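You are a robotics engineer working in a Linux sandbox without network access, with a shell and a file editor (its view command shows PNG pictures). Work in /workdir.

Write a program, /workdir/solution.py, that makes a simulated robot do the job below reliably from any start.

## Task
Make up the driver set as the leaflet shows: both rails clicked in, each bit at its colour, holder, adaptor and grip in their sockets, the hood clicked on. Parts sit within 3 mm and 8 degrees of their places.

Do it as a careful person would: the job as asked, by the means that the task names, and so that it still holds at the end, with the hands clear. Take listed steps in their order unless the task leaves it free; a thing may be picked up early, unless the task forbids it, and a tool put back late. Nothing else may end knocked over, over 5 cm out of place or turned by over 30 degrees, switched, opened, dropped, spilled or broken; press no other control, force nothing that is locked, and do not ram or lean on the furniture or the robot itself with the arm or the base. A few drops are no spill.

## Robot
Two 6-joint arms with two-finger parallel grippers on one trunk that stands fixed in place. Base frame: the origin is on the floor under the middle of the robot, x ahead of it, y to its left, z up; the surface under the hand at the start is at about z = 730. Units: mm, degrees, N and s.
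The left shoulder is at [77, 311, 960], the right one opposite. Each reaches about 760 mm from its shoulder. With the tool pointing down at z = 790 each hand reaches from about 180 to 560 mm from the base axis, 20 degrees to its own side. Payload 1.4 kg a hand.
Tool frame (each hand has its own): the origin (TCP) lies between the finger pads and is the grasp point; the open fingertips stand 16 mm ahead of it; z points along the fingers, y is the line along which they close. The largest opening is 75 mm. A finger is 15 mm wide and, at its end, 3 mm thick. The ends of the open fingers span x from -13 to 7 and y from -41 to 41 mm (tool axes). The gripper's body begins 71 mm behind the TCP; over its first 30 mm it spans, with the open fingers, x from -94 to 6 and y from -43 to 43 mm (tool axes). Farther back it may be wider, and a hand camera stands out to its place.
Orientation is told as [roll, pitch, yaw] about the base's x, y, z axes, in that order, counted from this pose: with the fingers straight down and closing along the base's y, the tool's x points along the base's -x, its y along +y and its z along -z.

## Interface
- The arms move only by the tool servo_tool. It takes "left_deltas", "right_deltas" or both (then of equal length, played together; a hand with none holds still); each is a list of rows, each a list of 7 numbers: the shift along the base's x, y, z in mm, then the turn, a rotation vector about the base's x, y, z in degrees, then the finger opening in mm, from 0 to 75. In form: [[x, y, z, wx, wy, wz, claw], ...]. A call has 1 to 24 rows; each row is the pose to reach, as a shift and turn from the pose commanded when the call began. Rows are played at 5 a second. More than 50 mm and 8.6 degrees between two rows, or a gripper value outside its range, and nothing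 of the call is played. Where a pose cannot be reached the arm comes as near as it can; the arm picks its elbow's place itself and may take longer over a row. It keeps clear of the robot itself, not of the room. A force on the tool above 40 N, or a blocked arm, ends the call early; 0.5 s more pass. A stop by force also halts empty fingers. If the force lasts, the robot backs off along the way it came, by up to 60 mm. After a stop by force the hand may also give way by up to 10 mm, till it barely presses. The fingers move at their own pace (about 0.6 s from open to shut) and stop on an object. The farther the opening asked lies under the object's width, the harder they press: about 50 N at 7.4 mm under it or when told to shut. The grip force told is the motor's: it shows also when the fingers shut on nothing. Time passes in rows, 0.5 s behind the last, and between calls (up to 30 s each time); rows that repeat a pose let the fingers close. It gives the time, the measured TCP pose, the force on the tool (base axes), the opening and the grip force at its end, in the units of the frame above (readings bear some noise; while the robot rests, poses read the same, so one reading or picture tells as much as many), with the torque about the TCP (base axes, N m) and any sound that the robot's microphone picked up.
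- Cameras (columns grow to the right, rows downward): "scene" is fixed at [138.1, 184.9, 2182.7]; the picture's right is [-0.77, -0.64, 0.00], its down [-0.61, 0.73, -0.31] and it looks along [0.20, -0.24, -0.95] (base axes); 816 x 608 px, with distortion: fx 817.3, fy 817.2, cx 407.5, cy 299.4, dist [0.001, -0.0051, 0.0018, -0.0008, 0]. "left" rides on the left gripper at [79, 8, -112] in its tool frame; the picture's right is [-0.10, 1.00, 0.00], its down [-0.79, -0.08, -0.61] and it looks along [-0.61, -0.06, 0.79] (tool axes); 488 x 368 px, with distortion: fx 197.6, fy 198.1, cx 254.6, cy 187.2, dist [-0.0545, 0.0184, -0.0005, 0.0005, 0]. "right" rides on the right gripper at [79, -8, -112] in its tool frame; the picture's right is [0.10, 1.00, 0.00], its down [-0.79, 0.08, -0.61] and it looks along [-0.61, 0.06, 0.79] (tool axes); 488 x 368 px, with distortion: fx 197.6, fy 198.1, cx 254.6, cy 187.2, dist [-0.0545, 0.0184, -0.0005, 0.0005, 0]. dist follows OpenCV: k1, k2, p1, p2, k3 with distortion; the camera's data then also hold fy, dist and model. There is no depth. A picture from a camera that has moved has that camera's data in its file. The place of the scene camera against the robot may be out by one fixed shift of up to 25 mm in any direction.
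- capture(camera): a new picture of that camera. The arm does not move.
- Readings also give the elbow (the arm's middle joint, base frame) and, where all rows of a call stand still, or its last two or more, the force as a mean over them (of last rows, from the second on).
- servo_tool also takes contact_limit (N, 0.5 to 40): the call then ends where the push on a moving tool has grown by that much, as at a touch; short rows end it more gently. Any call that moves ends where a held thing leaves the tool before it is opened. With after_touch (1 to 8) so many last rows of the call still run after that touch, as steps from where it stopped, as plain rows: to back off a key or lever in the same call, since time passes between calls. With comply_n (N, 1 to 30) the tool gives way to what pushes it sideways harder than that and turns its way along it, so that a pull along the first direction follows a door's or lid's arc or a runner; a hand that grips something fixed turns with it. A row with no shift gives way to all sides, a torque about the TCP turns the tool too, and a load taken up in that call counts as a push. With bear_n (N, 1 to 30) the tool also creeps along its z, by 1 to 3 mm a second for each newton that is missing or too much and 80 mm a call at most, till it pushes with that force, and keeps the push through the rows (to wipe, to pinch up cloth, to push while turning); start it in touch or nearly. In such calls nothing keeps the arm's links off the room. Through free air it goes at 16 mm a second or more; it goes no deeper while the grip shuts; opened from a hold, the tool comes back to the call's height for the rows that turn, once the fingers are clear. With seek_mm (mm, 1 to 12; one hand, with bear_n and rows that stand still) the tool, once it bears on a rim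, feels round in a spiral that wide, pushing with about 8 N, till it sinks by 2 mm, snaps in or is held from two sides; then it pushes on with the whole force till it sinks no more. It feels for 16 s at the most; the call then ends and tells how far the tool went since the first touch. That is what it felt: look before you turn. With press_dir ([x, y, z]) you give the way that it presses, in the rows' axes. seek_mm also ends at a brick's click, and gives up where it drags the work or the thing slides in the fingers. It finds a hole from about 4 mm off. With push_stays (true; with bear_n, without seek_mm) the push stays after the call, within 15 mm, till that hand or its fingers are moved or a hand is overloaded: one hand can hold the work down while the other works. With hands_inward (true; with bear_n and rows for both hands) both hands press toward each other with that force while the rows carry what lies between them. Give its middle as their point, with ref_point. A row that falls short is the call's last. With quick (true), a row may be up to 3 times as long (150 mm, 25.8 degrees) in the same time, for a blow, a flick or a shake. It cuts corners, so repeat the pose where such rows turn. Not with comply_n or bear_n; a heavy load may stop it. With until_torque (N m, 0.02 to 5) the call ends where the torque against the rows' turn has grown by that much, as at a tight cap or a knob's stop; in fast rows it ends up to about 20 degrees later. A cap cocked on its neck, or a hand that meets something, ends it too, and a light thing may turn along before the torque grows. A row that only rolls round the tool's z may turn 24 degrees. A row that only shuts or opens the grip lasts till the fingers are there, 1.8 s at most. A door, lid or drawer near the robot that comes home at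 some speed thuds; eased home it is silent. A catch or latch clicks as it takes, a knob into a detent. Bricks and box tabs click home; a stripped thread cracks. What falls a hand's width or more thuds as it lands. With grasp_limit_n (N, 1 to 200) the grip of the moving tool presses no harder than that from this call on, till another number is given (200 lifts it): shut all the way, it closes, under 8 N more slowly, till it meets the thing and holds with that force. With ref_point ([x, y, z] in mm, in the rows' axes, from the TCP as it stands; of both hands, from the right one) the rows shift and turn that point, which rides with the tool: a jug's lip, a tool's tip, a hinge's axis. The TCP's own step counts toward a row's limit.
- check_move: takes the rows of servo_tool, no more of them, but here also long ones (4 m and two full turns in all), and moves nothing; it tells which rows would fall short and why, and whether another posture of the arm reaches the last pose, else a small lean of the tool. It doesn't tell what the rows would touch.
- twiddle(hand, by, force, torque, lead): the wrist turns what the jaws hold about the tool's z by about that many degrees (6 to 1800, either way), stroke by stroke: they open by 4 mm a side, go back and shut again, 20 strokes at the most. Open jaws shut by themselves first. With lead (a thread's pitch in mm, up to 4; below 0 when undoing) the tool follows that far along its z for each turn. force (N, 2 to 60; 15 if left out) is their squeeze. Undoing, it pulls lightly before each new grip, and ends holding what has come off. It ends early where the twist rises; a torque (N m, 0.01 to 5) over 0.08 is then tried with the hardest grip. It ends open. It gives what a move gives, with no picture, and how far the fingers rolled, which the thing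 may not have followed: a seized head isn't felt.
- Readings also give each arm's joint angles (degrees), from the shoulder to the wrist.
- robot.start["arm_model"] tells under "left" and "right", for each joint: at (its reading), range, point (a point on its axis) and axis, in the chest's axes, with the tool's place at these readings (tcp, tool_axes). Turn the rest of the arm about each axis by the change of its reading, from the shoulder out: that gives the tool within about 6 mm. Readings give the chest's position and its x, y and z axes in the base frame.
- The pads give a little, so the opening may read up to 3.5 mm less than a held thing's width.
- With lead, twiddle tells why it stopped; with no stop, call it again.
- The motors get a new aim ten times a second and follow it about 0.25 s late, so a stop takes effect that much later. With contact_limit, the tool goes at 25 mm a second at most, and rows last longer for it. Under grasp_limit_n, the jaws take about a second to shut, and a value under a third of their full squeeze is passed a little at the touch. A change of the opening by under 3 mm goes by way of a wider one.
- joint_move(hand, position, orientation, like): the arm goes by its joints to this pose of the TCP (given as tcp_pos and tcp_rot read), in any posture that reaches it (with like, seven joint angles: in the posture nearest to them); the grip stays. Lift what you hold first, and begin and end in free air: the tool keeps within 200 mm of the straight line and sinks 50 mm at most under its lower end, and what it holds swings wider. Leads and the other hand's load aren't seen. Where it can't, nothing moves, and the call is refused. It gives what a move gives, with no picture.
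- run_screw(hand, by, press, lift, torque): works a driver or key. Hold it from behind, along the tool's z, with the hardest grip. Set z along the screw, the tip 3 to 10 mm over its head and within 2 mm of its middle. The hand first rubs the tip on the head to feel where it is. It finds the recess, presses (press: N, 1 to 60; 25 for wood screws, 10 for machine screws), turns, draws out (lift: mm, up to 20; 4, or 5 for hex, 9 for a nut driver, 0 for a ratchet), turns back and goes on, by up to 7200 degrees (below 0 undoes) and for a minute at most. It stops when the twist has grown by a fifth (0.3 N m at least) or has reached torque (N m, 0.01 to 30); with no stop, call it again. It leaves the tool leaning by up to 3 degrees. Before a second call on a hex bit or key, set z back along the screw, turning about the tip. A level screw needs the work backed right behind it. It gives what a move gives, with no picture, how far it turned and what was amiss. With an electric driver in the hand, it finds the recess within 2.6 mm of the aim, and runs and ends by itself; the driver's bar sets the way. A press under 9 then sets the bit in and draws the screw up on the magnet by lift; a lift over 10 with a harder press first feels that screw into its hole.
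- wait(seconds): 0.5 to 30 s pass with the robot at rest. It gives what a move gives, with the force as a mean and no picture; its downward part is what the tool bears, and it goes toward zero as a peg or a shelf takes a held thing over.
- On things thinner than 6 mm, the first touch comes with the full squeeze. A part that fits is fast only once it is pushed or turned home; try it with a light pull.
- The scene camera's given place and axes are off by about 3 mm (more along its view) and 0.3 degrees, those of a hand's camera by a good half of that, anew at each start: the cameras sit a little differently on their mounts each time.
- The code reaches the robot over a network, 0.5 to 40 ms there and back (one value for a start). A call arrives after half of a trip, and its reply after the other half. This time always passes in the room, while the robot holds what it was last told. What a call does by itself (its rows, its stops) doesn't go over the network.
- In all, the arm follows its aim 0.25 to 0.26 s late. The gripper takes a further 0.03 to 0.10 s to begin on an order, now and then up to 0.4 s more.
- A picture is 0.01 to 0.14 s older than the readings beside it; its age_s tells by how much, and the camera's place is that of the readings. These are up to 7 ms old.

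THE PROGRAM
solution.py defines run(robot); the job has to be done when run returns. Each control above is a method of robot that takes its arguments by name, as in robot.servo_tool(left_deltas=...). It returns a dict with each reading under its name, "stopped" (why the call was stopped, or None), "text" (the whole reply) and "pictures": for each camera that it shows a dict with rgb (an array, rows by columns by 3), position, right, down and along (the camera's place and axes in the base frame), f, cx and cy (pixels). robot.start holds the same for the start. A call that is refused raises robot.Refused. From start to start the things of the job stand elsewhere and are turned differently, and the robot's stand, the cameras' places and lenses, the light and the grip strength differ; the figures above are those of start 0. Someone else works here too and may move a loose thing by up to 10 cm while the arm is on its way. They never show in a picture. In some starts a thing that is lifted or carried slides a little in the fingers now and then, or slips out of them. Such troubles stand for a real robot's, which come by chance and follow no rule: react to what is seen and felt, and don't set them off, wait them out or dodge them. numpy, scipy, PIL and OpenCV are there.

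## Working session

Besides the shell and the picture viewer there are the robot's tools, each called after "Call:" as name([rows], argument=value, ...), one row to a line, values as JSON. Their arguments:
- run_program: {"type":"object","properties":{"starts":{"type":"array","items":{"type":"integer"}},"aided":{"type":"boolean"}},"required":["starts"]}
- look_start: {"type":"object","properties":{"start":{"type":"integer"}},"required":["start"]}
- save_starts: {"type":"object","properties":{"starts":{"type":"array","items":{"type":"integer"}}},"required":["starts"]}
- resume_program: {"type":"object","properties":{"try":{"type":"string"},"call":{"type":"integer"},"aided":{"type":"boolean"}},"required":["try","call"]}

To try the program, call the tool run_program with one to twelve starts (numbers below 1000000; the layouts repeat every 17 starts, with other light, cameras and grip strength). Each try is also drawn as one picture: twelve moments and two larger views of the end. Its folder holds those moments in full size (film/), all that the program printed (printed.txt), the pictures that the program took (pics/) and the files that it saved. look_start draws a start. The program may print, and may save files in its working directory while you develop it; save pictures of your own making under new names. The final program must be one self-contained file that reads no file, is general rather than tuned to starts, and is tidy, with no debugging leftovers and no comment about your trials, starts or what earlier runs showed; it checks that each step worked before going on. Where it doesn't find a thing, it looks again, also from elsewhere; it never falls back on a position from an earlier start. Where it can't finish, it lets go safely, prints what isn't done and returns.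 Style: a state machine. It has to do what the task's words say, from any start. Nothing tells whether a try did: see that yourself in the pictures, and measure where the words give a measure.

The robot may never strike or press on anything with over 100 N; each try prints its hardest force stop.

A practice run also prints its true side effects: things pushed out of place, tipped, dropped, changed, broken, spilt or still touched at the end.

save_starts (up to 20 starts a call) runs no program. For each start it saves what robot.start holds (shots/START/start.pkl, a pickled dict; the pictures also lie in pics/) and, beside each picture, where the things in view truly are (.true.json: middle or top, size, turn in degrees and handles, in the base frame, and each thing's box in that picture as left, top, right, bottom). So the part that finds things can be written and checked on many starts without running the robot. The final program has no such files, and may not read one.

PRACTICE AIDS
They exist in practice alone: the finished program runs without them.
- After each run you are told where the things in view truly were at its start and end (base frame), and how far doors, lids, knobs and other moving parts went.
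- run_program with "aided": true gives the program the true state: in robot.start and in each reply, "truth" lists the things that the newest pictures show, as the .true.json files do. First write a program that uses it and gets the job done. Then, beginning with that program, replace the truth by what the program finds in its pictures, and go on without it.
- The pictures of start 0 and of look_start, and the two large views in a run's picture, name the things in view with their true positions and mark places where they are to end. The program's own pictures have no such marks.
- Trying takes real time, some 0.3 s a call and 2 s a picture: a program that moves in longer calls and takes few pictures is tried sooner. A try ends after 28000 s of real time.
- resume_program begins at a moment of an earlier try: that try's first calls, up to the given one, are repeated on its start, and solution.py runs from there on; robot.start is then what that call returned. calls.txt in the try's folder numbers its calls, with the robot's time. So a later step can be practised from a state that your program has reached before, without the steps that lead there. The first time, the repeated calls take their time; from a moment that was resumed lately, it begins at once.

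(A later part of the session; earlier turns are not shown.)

```bash
cd /workdir; mkdir -p dev; cat > dev/kin.py <<'EOF'
import numpy as np, pickle
from scipy.spatial.transform import Rotation as Rot
from scipy.optimize import least_squares
DOWN=np.diag([-1.,1.,-1.])
def rv(v): return Rot.from_rotvec(np.radians(v)).as_matrix()
def rpy2R(r): return Rot.from_euler('xyz',r,degrees=True).as_matrix()@DOWN
class Kin:
    def __init__(s,start,side):
        m=start['arm_model'][side]; k=[0,1,3,4,5,6]
        C=np.array(start['chest axes']).T; c=np.array(start['chest position'])
        s.at=np.array(m['at'])[k]; s.rng=np.array(m['range'])[k]
        s.pt=np.array(m['point'])[k]@C.T+c; s.ax=np.array(m['axis'])[k]@C.T
        s.ax/=np.linalg.norm(s.ax,axis=1)[:,None]
        s.p=C@np.array(m['tcp'])+c; s.R=C@np.array(m['tool_axes']).T
    def fk(s,q,full=False):
        R=np.eye(3);t=np.zeros(3);J=[];P=[]
        for i in range(6):
            a=R@s.ax[i];p=R@s.pt[i]+t;J.append(a);P.append(p)
            Ri=rv(a*(q[i]-s.at[i]));R=Ri@R;t=Ri@(t-p)+p
        if full: return R@s.p+t,R@s.R,np.array(J),np.array(P)
        return R@s.p+t,R@s.R
    def ik(s,p,R,q0=None,margin=3):
        q=np.array(s.at if q0 is None else q0,float)
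        lo,hi=s.rng[:,0]+margin,s.rng[:,1]-margin
        for it in range(60):
            pp,RR,A,P=s.fk(q,True)
            e=np.r_[p-pp,200*Rot.from_matrix(R@RR.T).as_rotvec()]
            if np.linalg.norm(e)<0.05: break
            J=np.vstack([np.cross(A,pp-P).T,200*A.T])
            dq=np.degrees(np.linalg.solve(J.T@J+25*np.eye(6),J.T@e))
            dq*=min(1,20/np.abs(dq).max()); q=np.clip(q+dq,lo,hi)
        return q,np.linalg.norm(e)
if __name__=='__main__':
    st=pickle.load(open('shots/0/start.pkl','rb'))
    K={h:Kin(st,h) for h in('left','right')}
    for h,sg in (('left',1),('right',-1)):
        k=K[h]
        print(h,np.round(k.fk([0,0,90,90,90,0],True)[3],1))
    k=K['right']
    for z in (750,790,850):
      for yaw in (0,45,90,-90):
        print('z',z,'yaw rel radial',yaw)
        out=[]
        for lean in (0,10,15,20,25,30,40,50,60):
            best=None
            for r in range(760,300,-10):
                R=rv([0,-lean,0])@rv([0,0,yaw])@DOWN
                q,e=k.ik(np.array([60+r,-300,z]),R,[0,50,60,50,90,0],margin=12)
                if e<0.5: best=r;break
            out.append((lean,best))
        print(out)
EOF
python3 dev/kin.py
python3 -c "
import pickle,cv2,numpy as np
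s=pickle.load(open('shots/14/start.pkl','rb'))['pictures']['scene']['rgb'][:,:,::-1]
a=pickle.load(open('shots/1/start.pkl','rb'))['pictures']['scene']['rgb'][:,:,::-1]
s9=pickle.load(open('shots/9/start.pkl','rb'))['pictures']['scene']['rgb'][:,:,::-1]
H=cv2.getPerspectiveTransform(np.float32([[597,-3],[492,174],[714,352],[875,165]]),np.float32([[0,0],[0,900],[1300,900],[1300,0]]))
cv2.imwrite('v/leaf.png',cv2.warpPerspective(s9,H,(1300,900),flags=cv2.INTER_LANCZOS4))
"
```

```text
left [[  60.   299.9  919.1]
 [  80.   299.9  960. ]
 [  80.   299.8 1224. ]
 [ 325.   299.7 1284. ]
 [ 364.5  299.8 1210. ]
 [ 325.   299.7 1174.7]]
right [[  59.8 -300.1  919.1]
 [  79.8 -300.1  960. ]
 [  79.8 -300.1 1224.1]
 [ 324.7 -300.2 1284. ]
 [ 364.3 -300.2 1210. ]
 [ 324.8 -300.2 1174.7]]
z 750 yaw rel radial 0
[(0, 490), (10, 530), (15, 550), (20, 570), (25, 590), (30, 610), (40, 650), (50, 690), (60, 710)]
z 750 yaw rel radial 45
[(0, 500), (10, 540), (15, 560), (20, 580), (25, 600), (30, 620), (40, 660), (50, 690), (60, 720)]
z 750 yaw rel radial 90
[(0, 530), (10, 570), (15, 590), (20, 610), (25, 630), (30, 650), (40, 680), (50, 710), (60, 730)]
z 750 yaw rel radial -90
[(0, 530), (10, 570), (15, 590), (20, 610), (25, 630), (30, 650), (40, 680), (50, 710), (60, 730)]
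z 790 yaw rel radial 0
[(0, 480), (10, 520), (15, 550), (20, 570), (25, 590), (30, 610), (40, 650), (50, 690), (60, 720)]
z 790 yaw rel radial 45
[(0, 490), (10, 540), (15, 560), (20, 580), (25, 600), (30, 620), (40, 660), (50, 690), (60, 720)]
z 790 yaw rel radial 90
[(0, 520), (10, 570), (15, 590), (20, 610), (25, 630), (30, 650), (40, 680), (50, 710), (60, 740)]
z 790 yaw rel radial -90
[(0, 520), (10, 570), (15, 590), (20, 610), (25, 630), (30, 650), (40, 680), (50, 710), (60, 740)]
z 850 yaw rel radial 0
[(0, 450), (10, 510), (15, 530), (20, 560), (25, 580), (30, 600), (40, 640), (50, 680), (60, 710)]
z 850 yaw rel radial 45
[(0, 460), (10, 520), (15, 550), (20, 570), (25, 590), (30, 610), (40, 650), (50, 690), (60, 720)]
z 850 yaw rel radial 90
[(0, 490), (10, 550), (15, 580), (20, 600), (25, 620), (30, 640), (40, 680), (50, 710), (60, 740)]
z 850 yaw rel radial -90
[(0, 490), (10, 550), (15, 580), (20, 600), (25, 620), (30, 640), (40, 680), (50, 710), (60, 740)]
```

View /workdir/v/leaf.png

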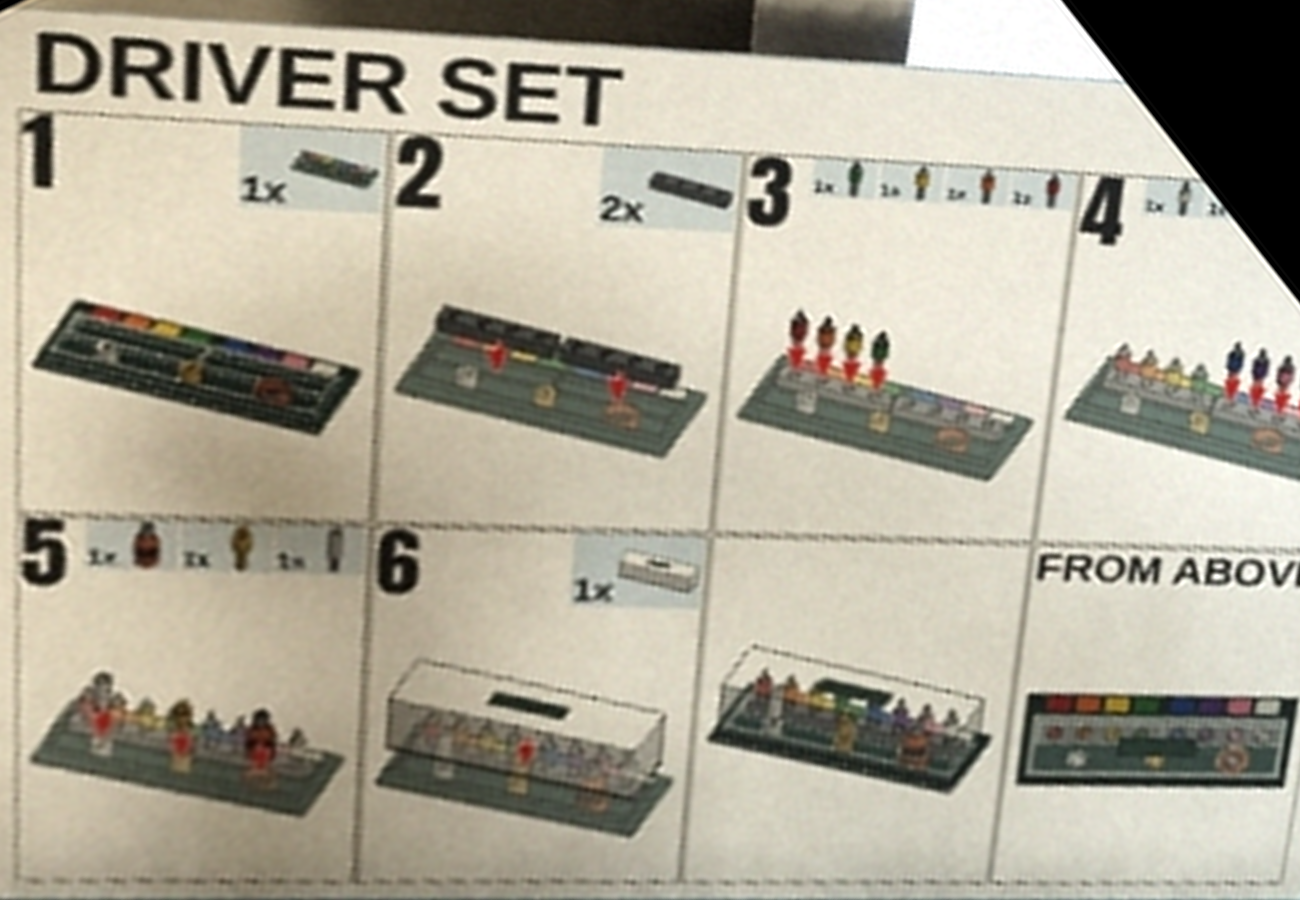

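```bash
cd /workdir; cat > dev/base0.py <<'EOF'
import numpy as np, cv2, time, pickle, os, sys
from scipy.spatial.transform import Rotation as Rot
DOWN=np.diag([-1.,1.,-1.])
def rv(v): return Rot.from_rotvec(np.radians(v)).as_matrix()
def vr(R): return np.degrees(Rot.from_matrix(R).as_rotvec())
def rpy2R(r): return Rot.from_euler('xyz',r,degrees=True).as_matrix()@DOWN
def ori(az,lean,roll=0): return rv([0,0,az])@rv([0,-lean,0])@rv([0,0,roll])@DOWN
LOG=[]
class Arm:
    def __init__(s,robot,side):
        s.r=robot;s.side=side;s.read(robot.start);s.cp=s.p.copy();s.cR=s.R.copy();s.g=75
    def read(s,o):
        s.o=o;s.p=np.array(o[s.side+'_tcp_pos']);s.R=rpy2R(o[s.side+'_tcp_rot'])
    def go(s,p,R,g=None,step=40,hold=0,**kw):
        if g is not None: s.g=g
        p=np.array(p,float)
        d=p-s.cp;w=vr(R@s.cR.T)
        n=int(max(1,np.ceil(np.linalg.norm(d)/step),np.ceil(np.linalg.norm(w)/7)))
        rows=[list(d*k/n)+list(w*k/n)+[s.g] for k in range(1,n+1)]
        rows+=[rows[-1]]*hold
        t=time.time()
        o=getattr(s.r,'servo_tool')(**{s.side+'_deltas':[[float(x) for x in r] for r in rows]},**kw)
        s.cp=p;s.cR=R;s.read(o)
        print(s.side,'t',o['t'],'cmd',p.round(1),'err',(s.p-p).round(1),vr(s.R@R.T).round(1),'F',o[s.side+'_contact_force'],o['stopped'],list(o.get('pictures',{})),round(time.time()-t,2))
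        return o
    def shot(s,cam=None):
        t=time.time()
        o=s.r.capture(camera=cam or s.side)
        LOG.append({k:v for k,v in o.items()})
        print('shot',len(LOG)-1,list(o['pictures']),round(time.time()-t,2))
        return o
EOF
cat dev/base0.py > solution.py; cat >> solution.py <<'EOF'
def run(robot):
    print(os.getcwd(),os.path.exists('/workdir/dev'),sys.version,[m for m in dir(robot) if m[0]!='_'])
    R=Arm(robot,'right');L=Arm(robot,'left')
    o=R.go([400,-200,900],ori(15,10));print(o['text']);print(o.keys())
    o=R.shot();print(o['text'])
    for p,Q in [([480,-130,850],ori(0,10)),([500,-130,810],ori(0,10)),([520,-130,800],ori(0,20)),([520,-90,800],ori(20,20)),([520,-170,800],ori(20,15,60)),([500,-200,840],ori(15,15,80)),
                ([480,-300,840],ori(0,10)),([480,-385,840],ori(0,10)),([570,-385,870],ori(0,25)),([640,-204,820],ori(10,35))]:
        R.go(p,Q);R.shot()
    R.go([400,-300,900],ori(0,10),g=0);R.shot()
    R.go([400,-300,900],ori(0,10),g=12);R.shot()
    R.go([400,-300,900],ori(0,10),g=30);R.shot()
    L.go([420,200,900],ori(-15,10));L.shot()
    L.go([490,130,830],ori(-15,15),g=30);L.shot()
    L.go([490,130,830],ori(-15,15),g=0);L.shot()
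    L.shot('scene')
    pickle.dump(LOG,open('log.pkl','wb'))
EOF
```

```text
(no output)
```

Call:
run_program(starts=[0], aided=true)

```text
start 0: the program ran to its end; ended at 26 s after 35 calls; force stops 0; side effects: none; picture: runs/002_start0/film.png
truly, at the start (base frame, mm): red collar bit middle [560.0, 130.0, 765.0], turned -90.0 degrees; orange collar bit middle [500.0, 90.0, 765.0], turned -90.0 degrees; yellow collar bit middle [560.0, 50.0, 765.0], turned -90.0 degrees; green collar bit middle [500.0, 170.0, 765.0], turned -90.0 degrees; blue collar bit middle [500.0, 50.0, 765.0], turned -90.0 degrees; purple collar bit middle [560.0, 90.0, 765.0], turned -90.0 degrees; pink collar bit middle [500.0, 130.0, 765.0], turned -90.0 degrees; white collar bit middle [560.0, 170.0, 765.0], turned -90.0 degrees; silver bit holder middle [485.0, -365.0, 767.0], turned -90.0 degrees; gold socket adaptor middle [499.0, -265.0, 762.0], turned 141.0 degrees; stubby grip middle [502.0, -405.0, 765.0], turned -43.0 degrees; bit rail middle [679.0, -61.0, 747.0], turned 165.0 degrees; bit rail middle [694.0, -204.0, 747.0], turned 148.0 degrees; clear hood middle [657.0, -386.0, 770.0], turned -97.0 degrees; blue plug middle [508.0, 572.0, 736.0], turned -90.0 degrees; slip printer middle [675.0, 640.0, 794.0], turned -90.0 degrees
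truly, at the end (base frame, mm): red collar bit middle [560.0, 130.0, 765.0], turned -90.0 degrees; orange collar bit middle [500.0, 90.0, 765.0], turned -90.0 degrees; yellow collar bit middle [560.0, 50.0, 765.0], turned -90.0 degrees; green collar bit middle [500.0, 170.0, 765.0], turned -90.0 degrees; blue collar bit middle [500.0, 50.0, 765.0], turned -90.0 degrees; purple collar bit middle [560.0, 90.0, 765.0], turned -90.0 degrees; pink collar bit middle [500.0, 130.0, 765.0], turned -90.0 degrees; white collar bit middle [560.0, 170.0, 765.0], turned -90.0 degrees; silver bit holder middle [485.0, -365.0, 767.0], turned -90.0 degrees; gold socket adaptor middle [499.0, -265.0, 762.0], turned 141.0 degrees; stubby grip middle [502.0, -405.0, 765.0], turned -43.0 degrees; bit rail middle [679.0, -61.0, 747.0], turned 165.0 degrees; bit rail middle [694.0, -204.0, 747.0], turned 148.0 degrees; clear hood middle [657.0, -386.0, 770.0], turned -97.0 degrees; driver case middle [520.0, -130.0, 749.0], turned -90.0 degrees; driver set board middle [560.0, -130.0, 742.0], turned -90.0 degrees
, 'left_tcp_pos', 'left_tcp_rot', 'left_contact_force', 'left_moment', 'left_opening', 'left_finger_force', 'left_joint angles', 'left_elbow', 'right_tcp_pos', 'right_tcp_rot', 'right_contact_force', 'right_moment', 'right_opening', 'right_finger_force', 'right_joint angles', 'right_elbow', "right joints allow a turn about the tool's z of", 'chest position', 'chest axes', 'truth', 'pictures'])
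shot 0 ['right'] 0.89
taken
right t 3.3 cmd [ 480. -130.  850.] err [ 3.1 -0.5  5.4] [ 1.2 -1.   1.8] F [-6.2, -2.6, -0.8] None [] 0.77
shot 1 ['right'] 0.71
right t 4.3 cmd [ 500. -130.  810.] err [-7.9 -0.3  4.1] [0.1 1.3 0.3] F [-7.6, -1.8, -0.3] None [] 0.63
shot 2 ['right'] 0.7
right t 5.3 cmd [ 520. -130.  800.] err [-10.5  -1.8 -12.6] [-0.2  3.3 -0.2] F [6.4, 2.6, -2.0] None [] 0.6
shot 3 ['right'] 1.12
right t 6.5 cmd [520. -90. 800.] err [ 2.5 -1.6  9.9] [ 0.1 -1.1 -2. ] F [-6.5, -3.5, 2.0] None [] 0.62
shot 4 ['right'] 0.68
right t 9.0 cmd [ 520. -170.  800.] err [ -3.9   0.7 -12. ] [-0.9  1.5 -1. ] F [6.4, 3.5, -2.3] None [] 1.27
shot 5 ['right'] 0.86
right t 10.2 cmd [ 500. -200.  840.] err [ 0.9  3.  -7.3] [ 0.5  0.3 -1.4] F [5.2, 2.7, 0.2] None [] 0.62
shot 6 ['right'] 0.57
right t 13.5 cmd [ 480. -300.  840.] err [ 1.7 -2.9  4.8] [-1.  -1.2  1.7] F [-5.9, -0.1, 0.6] None [] 1.62
shot 7 ['right'] 1.26
right t 14.7 cmd [ 480. -385.  840.] err [ 3.8 -3.5  4.9] [-1.1 -1.2 -1.5] F [-6.5, 0.2, -0.7] None [] 0.67
shot 8 ['right'] 0.49
right t 15.8 cmd [ 570. -385.  870.] err [-3.3 -4.3  6.9] [-1.   0.5  0. ] F [-7.5, 0.4, -0.4] None [] 0.6
shot 9 ['right'] 0.65
right t 17.6 cmd [ 640. -204.  820.] err [-4.1  3.7  5.5] [0.4 0.8 1.3] F [-8.1, -0.6, 0.3] None [] 0.92
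shot 10 ['right'] 0.94
right t 19.5 cmd [ 400. -300.  900.] err [ 8.2  2.4 -1.7] [ 0.5 -0.9 -0.1] F [3.4, -0.2, 0.5] None [] 1.31
shot 11 ['right'] 1.18
right t 20.5 cmd [ 400. -300.  900.] err [ 4.3  2.3 -2.5] [ 0.5 -0.1 -0.1] F [4.3, 0.3, 0.1] None [] 0.52
shot 12 ['right'] 0.42
right t 21.4 cmd [ 400. -300.  900.] err [ 4.2  2.4 -2.5] [ 0.4 -0.1 -0.1] F [4.5, 0.2, 0.1] None [] 0.49
shot 13 ['right'] 0.4
left t 23.8 cmd [420. 200. 900.] err [-7.4  2.7  0.1] [-0.5  1.  -1.1] F [-5.4, 2.1, -1.0] None [] 1.23
shot 14 ['left'] 0.66
left t 25.1 cmd [490. 130. 830.] err [-4.4  4.8  1.3] [-0.3  0.8 -0.8] F [-5.8, 2.1, -0.1] None [] 0.95
shot 15 ['left'] 1.13
left t 26.1 cmd [490. 130. 830.] err [-0.9  3.9  3.6] [-0.3  0.2 -0.6] F [-6.2, 3.2, -0.3] None [] 0.6
shot 16 ['left'] 0.57
shot 17 ['scene'] 1.04
```

```bash
cd /workdir; ls runs/002_start0 runs/002_start0/pics | head -30; head -c 2500 runs/002_start0/printed.txt; head -5 runs/002_start0/calls.txt | cut -c1-300
cat > dev/mont.py <<'EOF'
import cv2,numpy as np,sys
def mont(ims,cols,scale=1,out='/workdir/v/m.png',labels=None,rot=False):
    ims=[cv2.resize(i,None,fx=scale,fy=scale,interpolation=cv2.INTER_CUBIC) if scale!=1 else i.copy() for i in ims]
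    if rot: ims=[np.ascontiguousarray(i[::-1,::-1]) for i in ims]
    h=max(i.shape[0] for i in ims);w=max(i.shape[1] for i in ims)
    rows=(len(ims)+cols-1)//cols
    M=np.zeros((rows*h,cols*w,3),np.uint8)
    for k,i in enumerate(ims):
        i=np.ascontiguousarray(i)
        if labels: cv2.putText(i,str(labels[k]),(4,16),0,0.55,(0,255,255),2)
        M[k//cols*h:k//cols*h+i.shape[0],k%cols*w:k%cols*w+i.shape[1]]=i
    cv2.imwrite(out,M)
EOF
python3 -c "
import sys;sys.path.insert(0,'dev')
from mont import *
import pickle
L=pickle.load(open('runs/002_start0/log.pkl','rb'))
im=lambda k:list(L[k]['pictures'].values())[0]['rgb'][:,:,::-1]
mont([im(k) for k in (1,2,3,5)],2,1.7,'v/a.png',rot=True)
ks=(0,6,7,8,9,10,11,12,13,14,15,16)
mont([im(k) for k in ks],3,1,'v/b.png',labels=ks,rot=True)
"
```

```text
runs/002_start0:
calls.txt
film
film.png
log.pkl
pics
printed.txt
solution.py

runs/002_start0/pics:
000_left.json
000_left.png
000_right.json
000_right.png
000_scene.json
000_scene.png
002_right.json
002_right.png
004_right.json
004_right.png
006_right.json
006_right.png
009_right.json
009_right.png
011_right.json
011_right.png
013_right.json
013_right.png
015_right.json
015_right.png
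/workdir/runs/002_start0 True 3.13.15 (main, Aug  5 2026, 12:25:43) [GCC 15.3.0] ['Refused', 'start']
right t 2.2 cmd [ 400. -200.  900.] err [-5.7  2.   2.9] [0.5 0.9 1.4] F [-4.5, -0.8, -1.6] None [] 1.35
t: 2.2
left_tcp_pos: [335.5, 509.3, 953.6]
left_tcp_rot: [0.8, -0.2, 0.8]
left_contact_force: [0.6, 0.1, -1.1]
left_moment: [0.01, 0.0, 0.02]
left_opening: 75.0
left_finger_force: 0.1
left_joint angles: [-33.0, 24.0, 0.0, 81.3, 74.0, 90.6, -32.3]
left_elbow: [167.0, 370.0, 1201.0]
right_tcp_pos: [394.3, -198.0, 902.9]
right_tcp_rot: [0.7, -9.3, 16.3]
right_contact_force: [-4.5, -0.8, -1.6]
right_moment: [-0.03, 0.04, 0.07]
right_opening: 75.0
right_finger_force: 0.1
right_joint angles: [16.6, 19.8, 0.0, 98.0, 52.9, 89.4, 0.3]
right_elbow: [164.9, -268.8, 1208.0]
right joints allow a turn about the tool's z of: [120.0, -120.0]
chest position: [-0.1, -0.1, 960.0]
chest axes: [[1.0, 0.0, 0.0], [0.0, 1.0, 0.0], [0.0, 0.0, 1.0]]
dict_keys(['stopped', 'text', 't', 'left_tcp_pos', 'left_tcp_rot', 'left_contact_force', 'left_moment', 'left_opening', 'left_finger_force', 'left_joint angles', 'left_elbow', 'right_tcp_pos', 'right_tcp_rot', 'right_contact_force', 'right_moment', 'right_opening', 'right_finger_force', 'right_joint angles', 'right_elbow', "right joints allow a turn about the tool's z of", 'chest position', 'chest axes', 'truth', 'pictures'])
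shot 0 ['right'] 0.89
taken
right t 3.3 cmd [ 480. -130.  850.] err [ 3.1 -0.5  5.4] [ 1.2 -1.   1.8] F [-6.2, -2.6, -0.8] None [] 0.77
shot 1 ['right'] 0.71
right t 4.3 cmd [ 500. -130.  810.] err [-7.9 -0.3  4.1] [0.1 1.3 0.3] F [-7.6, -1.8, -0.3] None [] 0.63
shot 2 ['right'] 0.7
right t 5.3 cmd [ 520. -130.  800.] err [-10.5  -1.8 -12.6] [-0.2  3.3 -0.2] F [6.4, 2.6, -2.0] None [] 0.6
shot 3 ['right'] 1.12
right t 6.5 cmd [520. -90. 800.] err [ 2.5 -1.6  9.9] [ 0.1 -1.1 -2. ] F [-6.5, -3.5, 2.0] None [] 0.62
shot 4 ['right'] 0.68
right t 9.0 cmd [ 520. -170.  800.] err [ -3.9   0.7 -12. ] [-0.9  1.5 -1. ] F [6.4, 3.5, -2.3] None [] 1.27
shot 5 ['right'] 0.86
right t 10.2 cmd [ 500. -200.  840.] err [ 0.9  3.  -7.3] [ 0.5  0.3 -1.4] F [5.2, 2.7, 0.2] None [] 0.62
shot 6 ['right'] 0.57
right t 13.5 cmd [ 480. -300.  840.] err [ 1.7 -2.9  4.8] [-1.  -1.2  1.7] F [-5.9, -0.1, 0.6] None [] 1.62
shot 7 ['right'] 1.26
right t 14.7 cmd [ 480. -385.  840.] err [ 3.8 -3.5  4.9] [-1.1 -1.2 -1.5] F [-6.5, 0.2, -0.7] None [] 0.67
shot 8 ['right'] 0.49
right t 15.8 cmd [ 570. -385.  870.] err [-3.3 -4.3  6.9] [-1.   0.5  1 2.2 s servo_tool
2 2.2 s capture
3 3.3 s servo_tool
4 3.3 s capture
5 4.3 s servo_tool
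```

View /workdir/v/a.png

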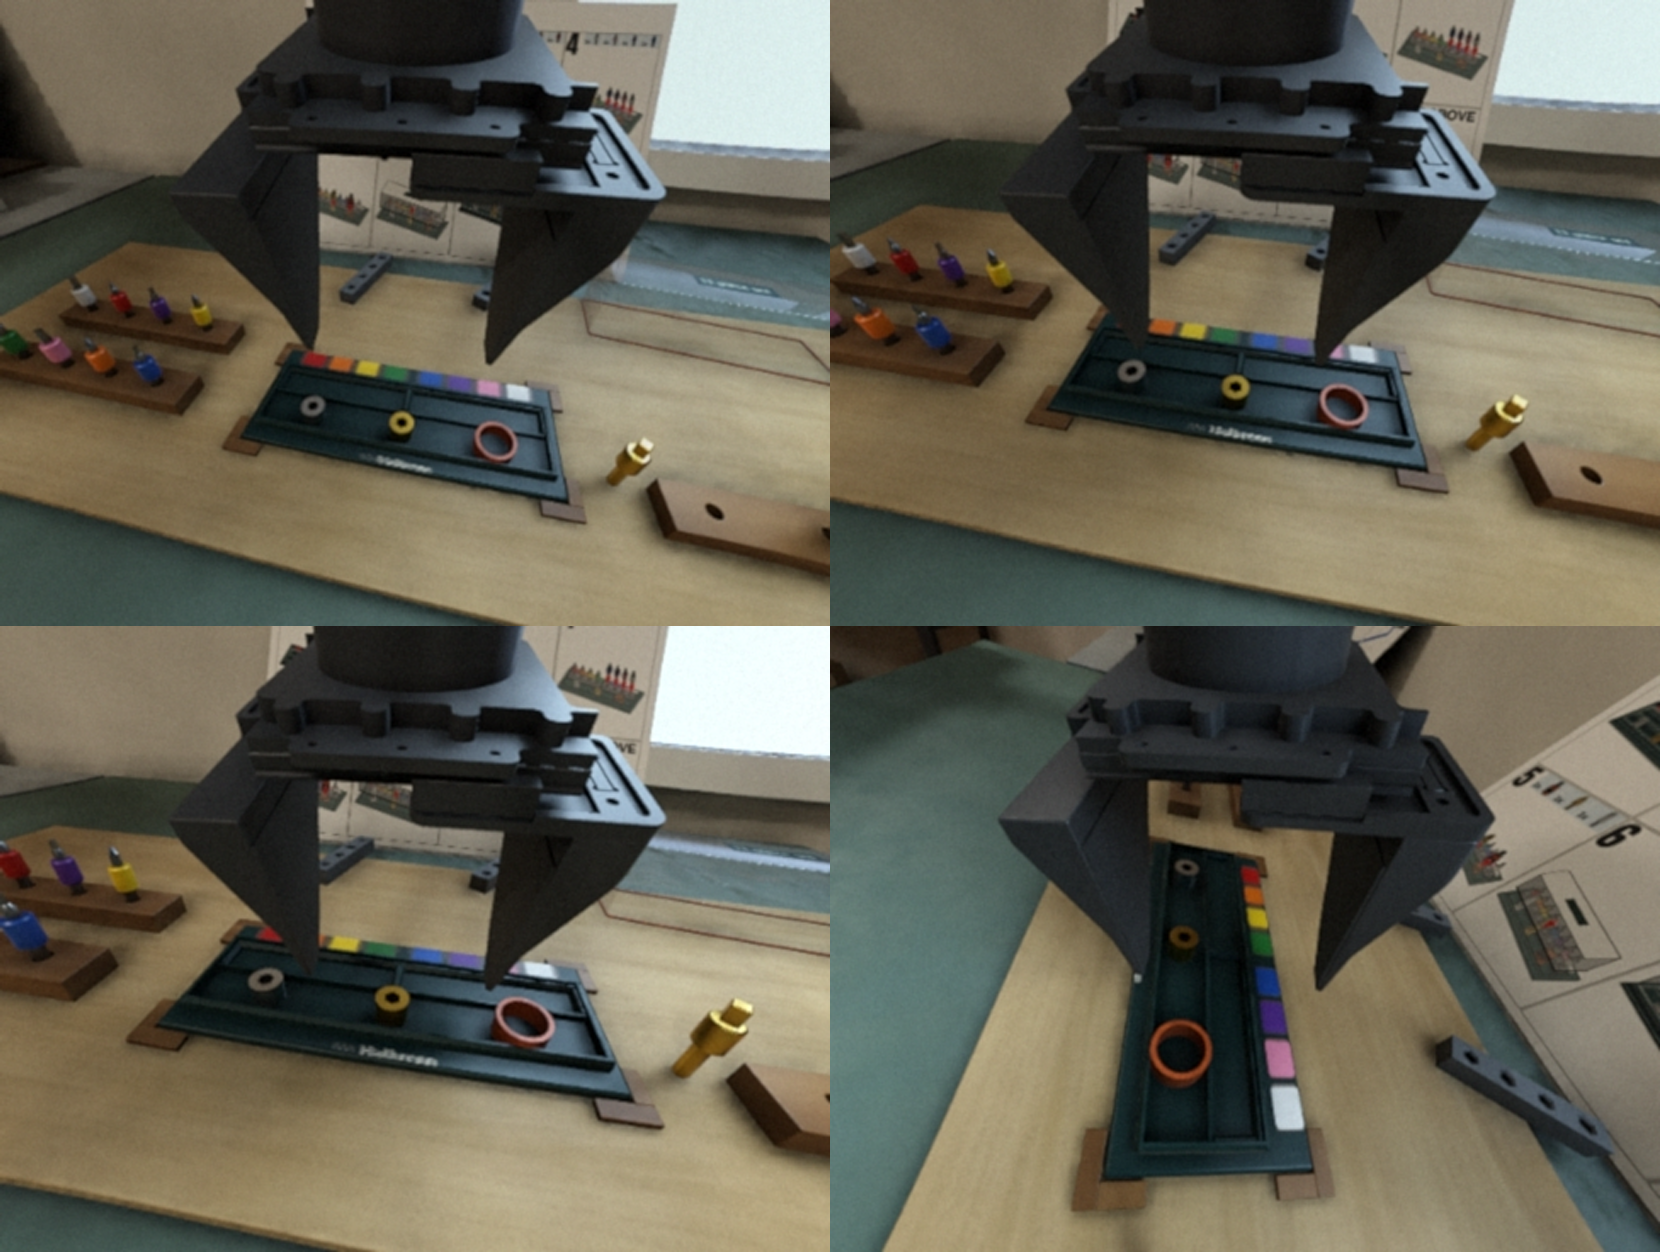

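View /workdir/v/b.png

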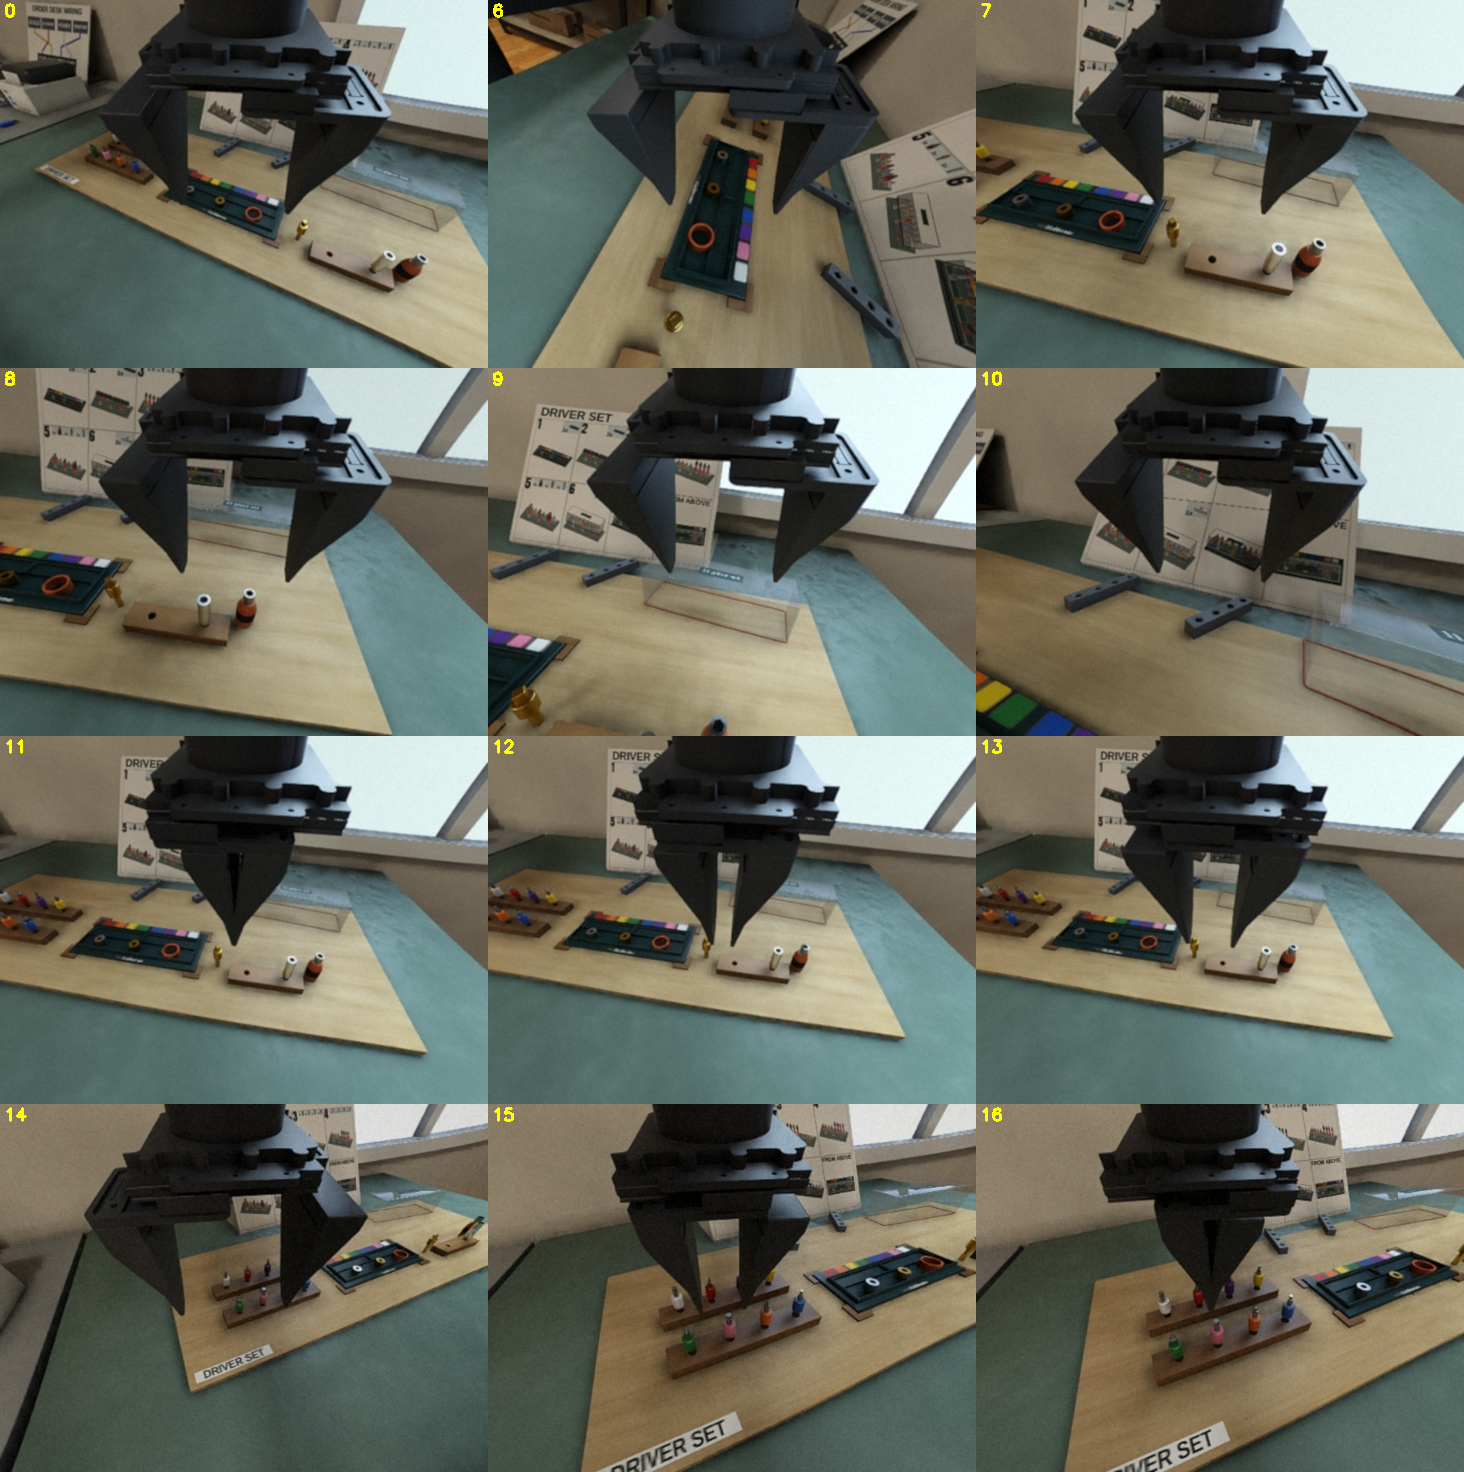

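```bash
cd /workdir
cat dev/base0.py > solution.py; cat >> solution.py <<'EOF'
sys.path.insert(0,'/workdir/dev')
from kin import Kin
import json
def run(robot):
    R=Arm(robot,'right');L=Arm(robot,'left')
    th={t['name']:t for t in robot.start['truth']}
    c=np.array(th['silver bit holder']['centre'])+[35,235,0];c[2]=0
    L.go([330,400,950],ori(0,5))
    K=Kin(robot.start,'right')
    R.go([420,-300,900],ori(0,15));R.shot('scene')
    R.go([500,-200,880],ori(12,20),hold=2)
    q0,e=K.ik(R.cp,R.cR)
    data=[]
    def jm(q,hold=0):
        p,Q=K.fk(q);o=R.go(p,Q,hold=hold)
        qm,e=K.ik(R.p,R.R,q)
        data.append((q.copy(),qm,o['right_joint angles'],o['right_contact_force'],o['right_moment'],o['t']))
    for d in [0.5,1,1.5,2,2.5,3,3.1,3.2,3.3,3.4,3.5,3.5,3,2.5,2,1.5,1,0.5,0,-0.1,-0.2,-0.3,-0.4,-0.5,-1,-1,0,1,1.5,2,2.2,2.4]:
        jm(q0+d*np.array([1,-1,-1,1,1,1]))
    pickle.dump(data,open('fric.pkl','wb'))
    for d,az,lean,roll in [((-25,0,830),0,15,0),((-10,50,820),20,20,0),((-10,-50,815),15,15,0),((0,-60,810),15,12,70),((0,0,815),15,15,60),((-30,-200,840),0,10,0),((-30,-100,900),0,15,0)]:
        R.go(c+d,ori(az,lean,roll),hold=1);R.shot()
    R.go([400,-350,920],ori(0,10))
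    for d,az,lean,roll in [((-30,200,860),-15,15,0),((-20,140,835),-15,20,0),((-20,60,830),-25,25,0),((-30,280,835),-5,10,0),((0,100,850),-25,20,-50)]:
        L.go(c+d,ori(az,lean,roll),hold=1);L.shot()
    pickle.dump(LOG,open('log.pkl','wb'))
EOF
```

```text
(no output)
```

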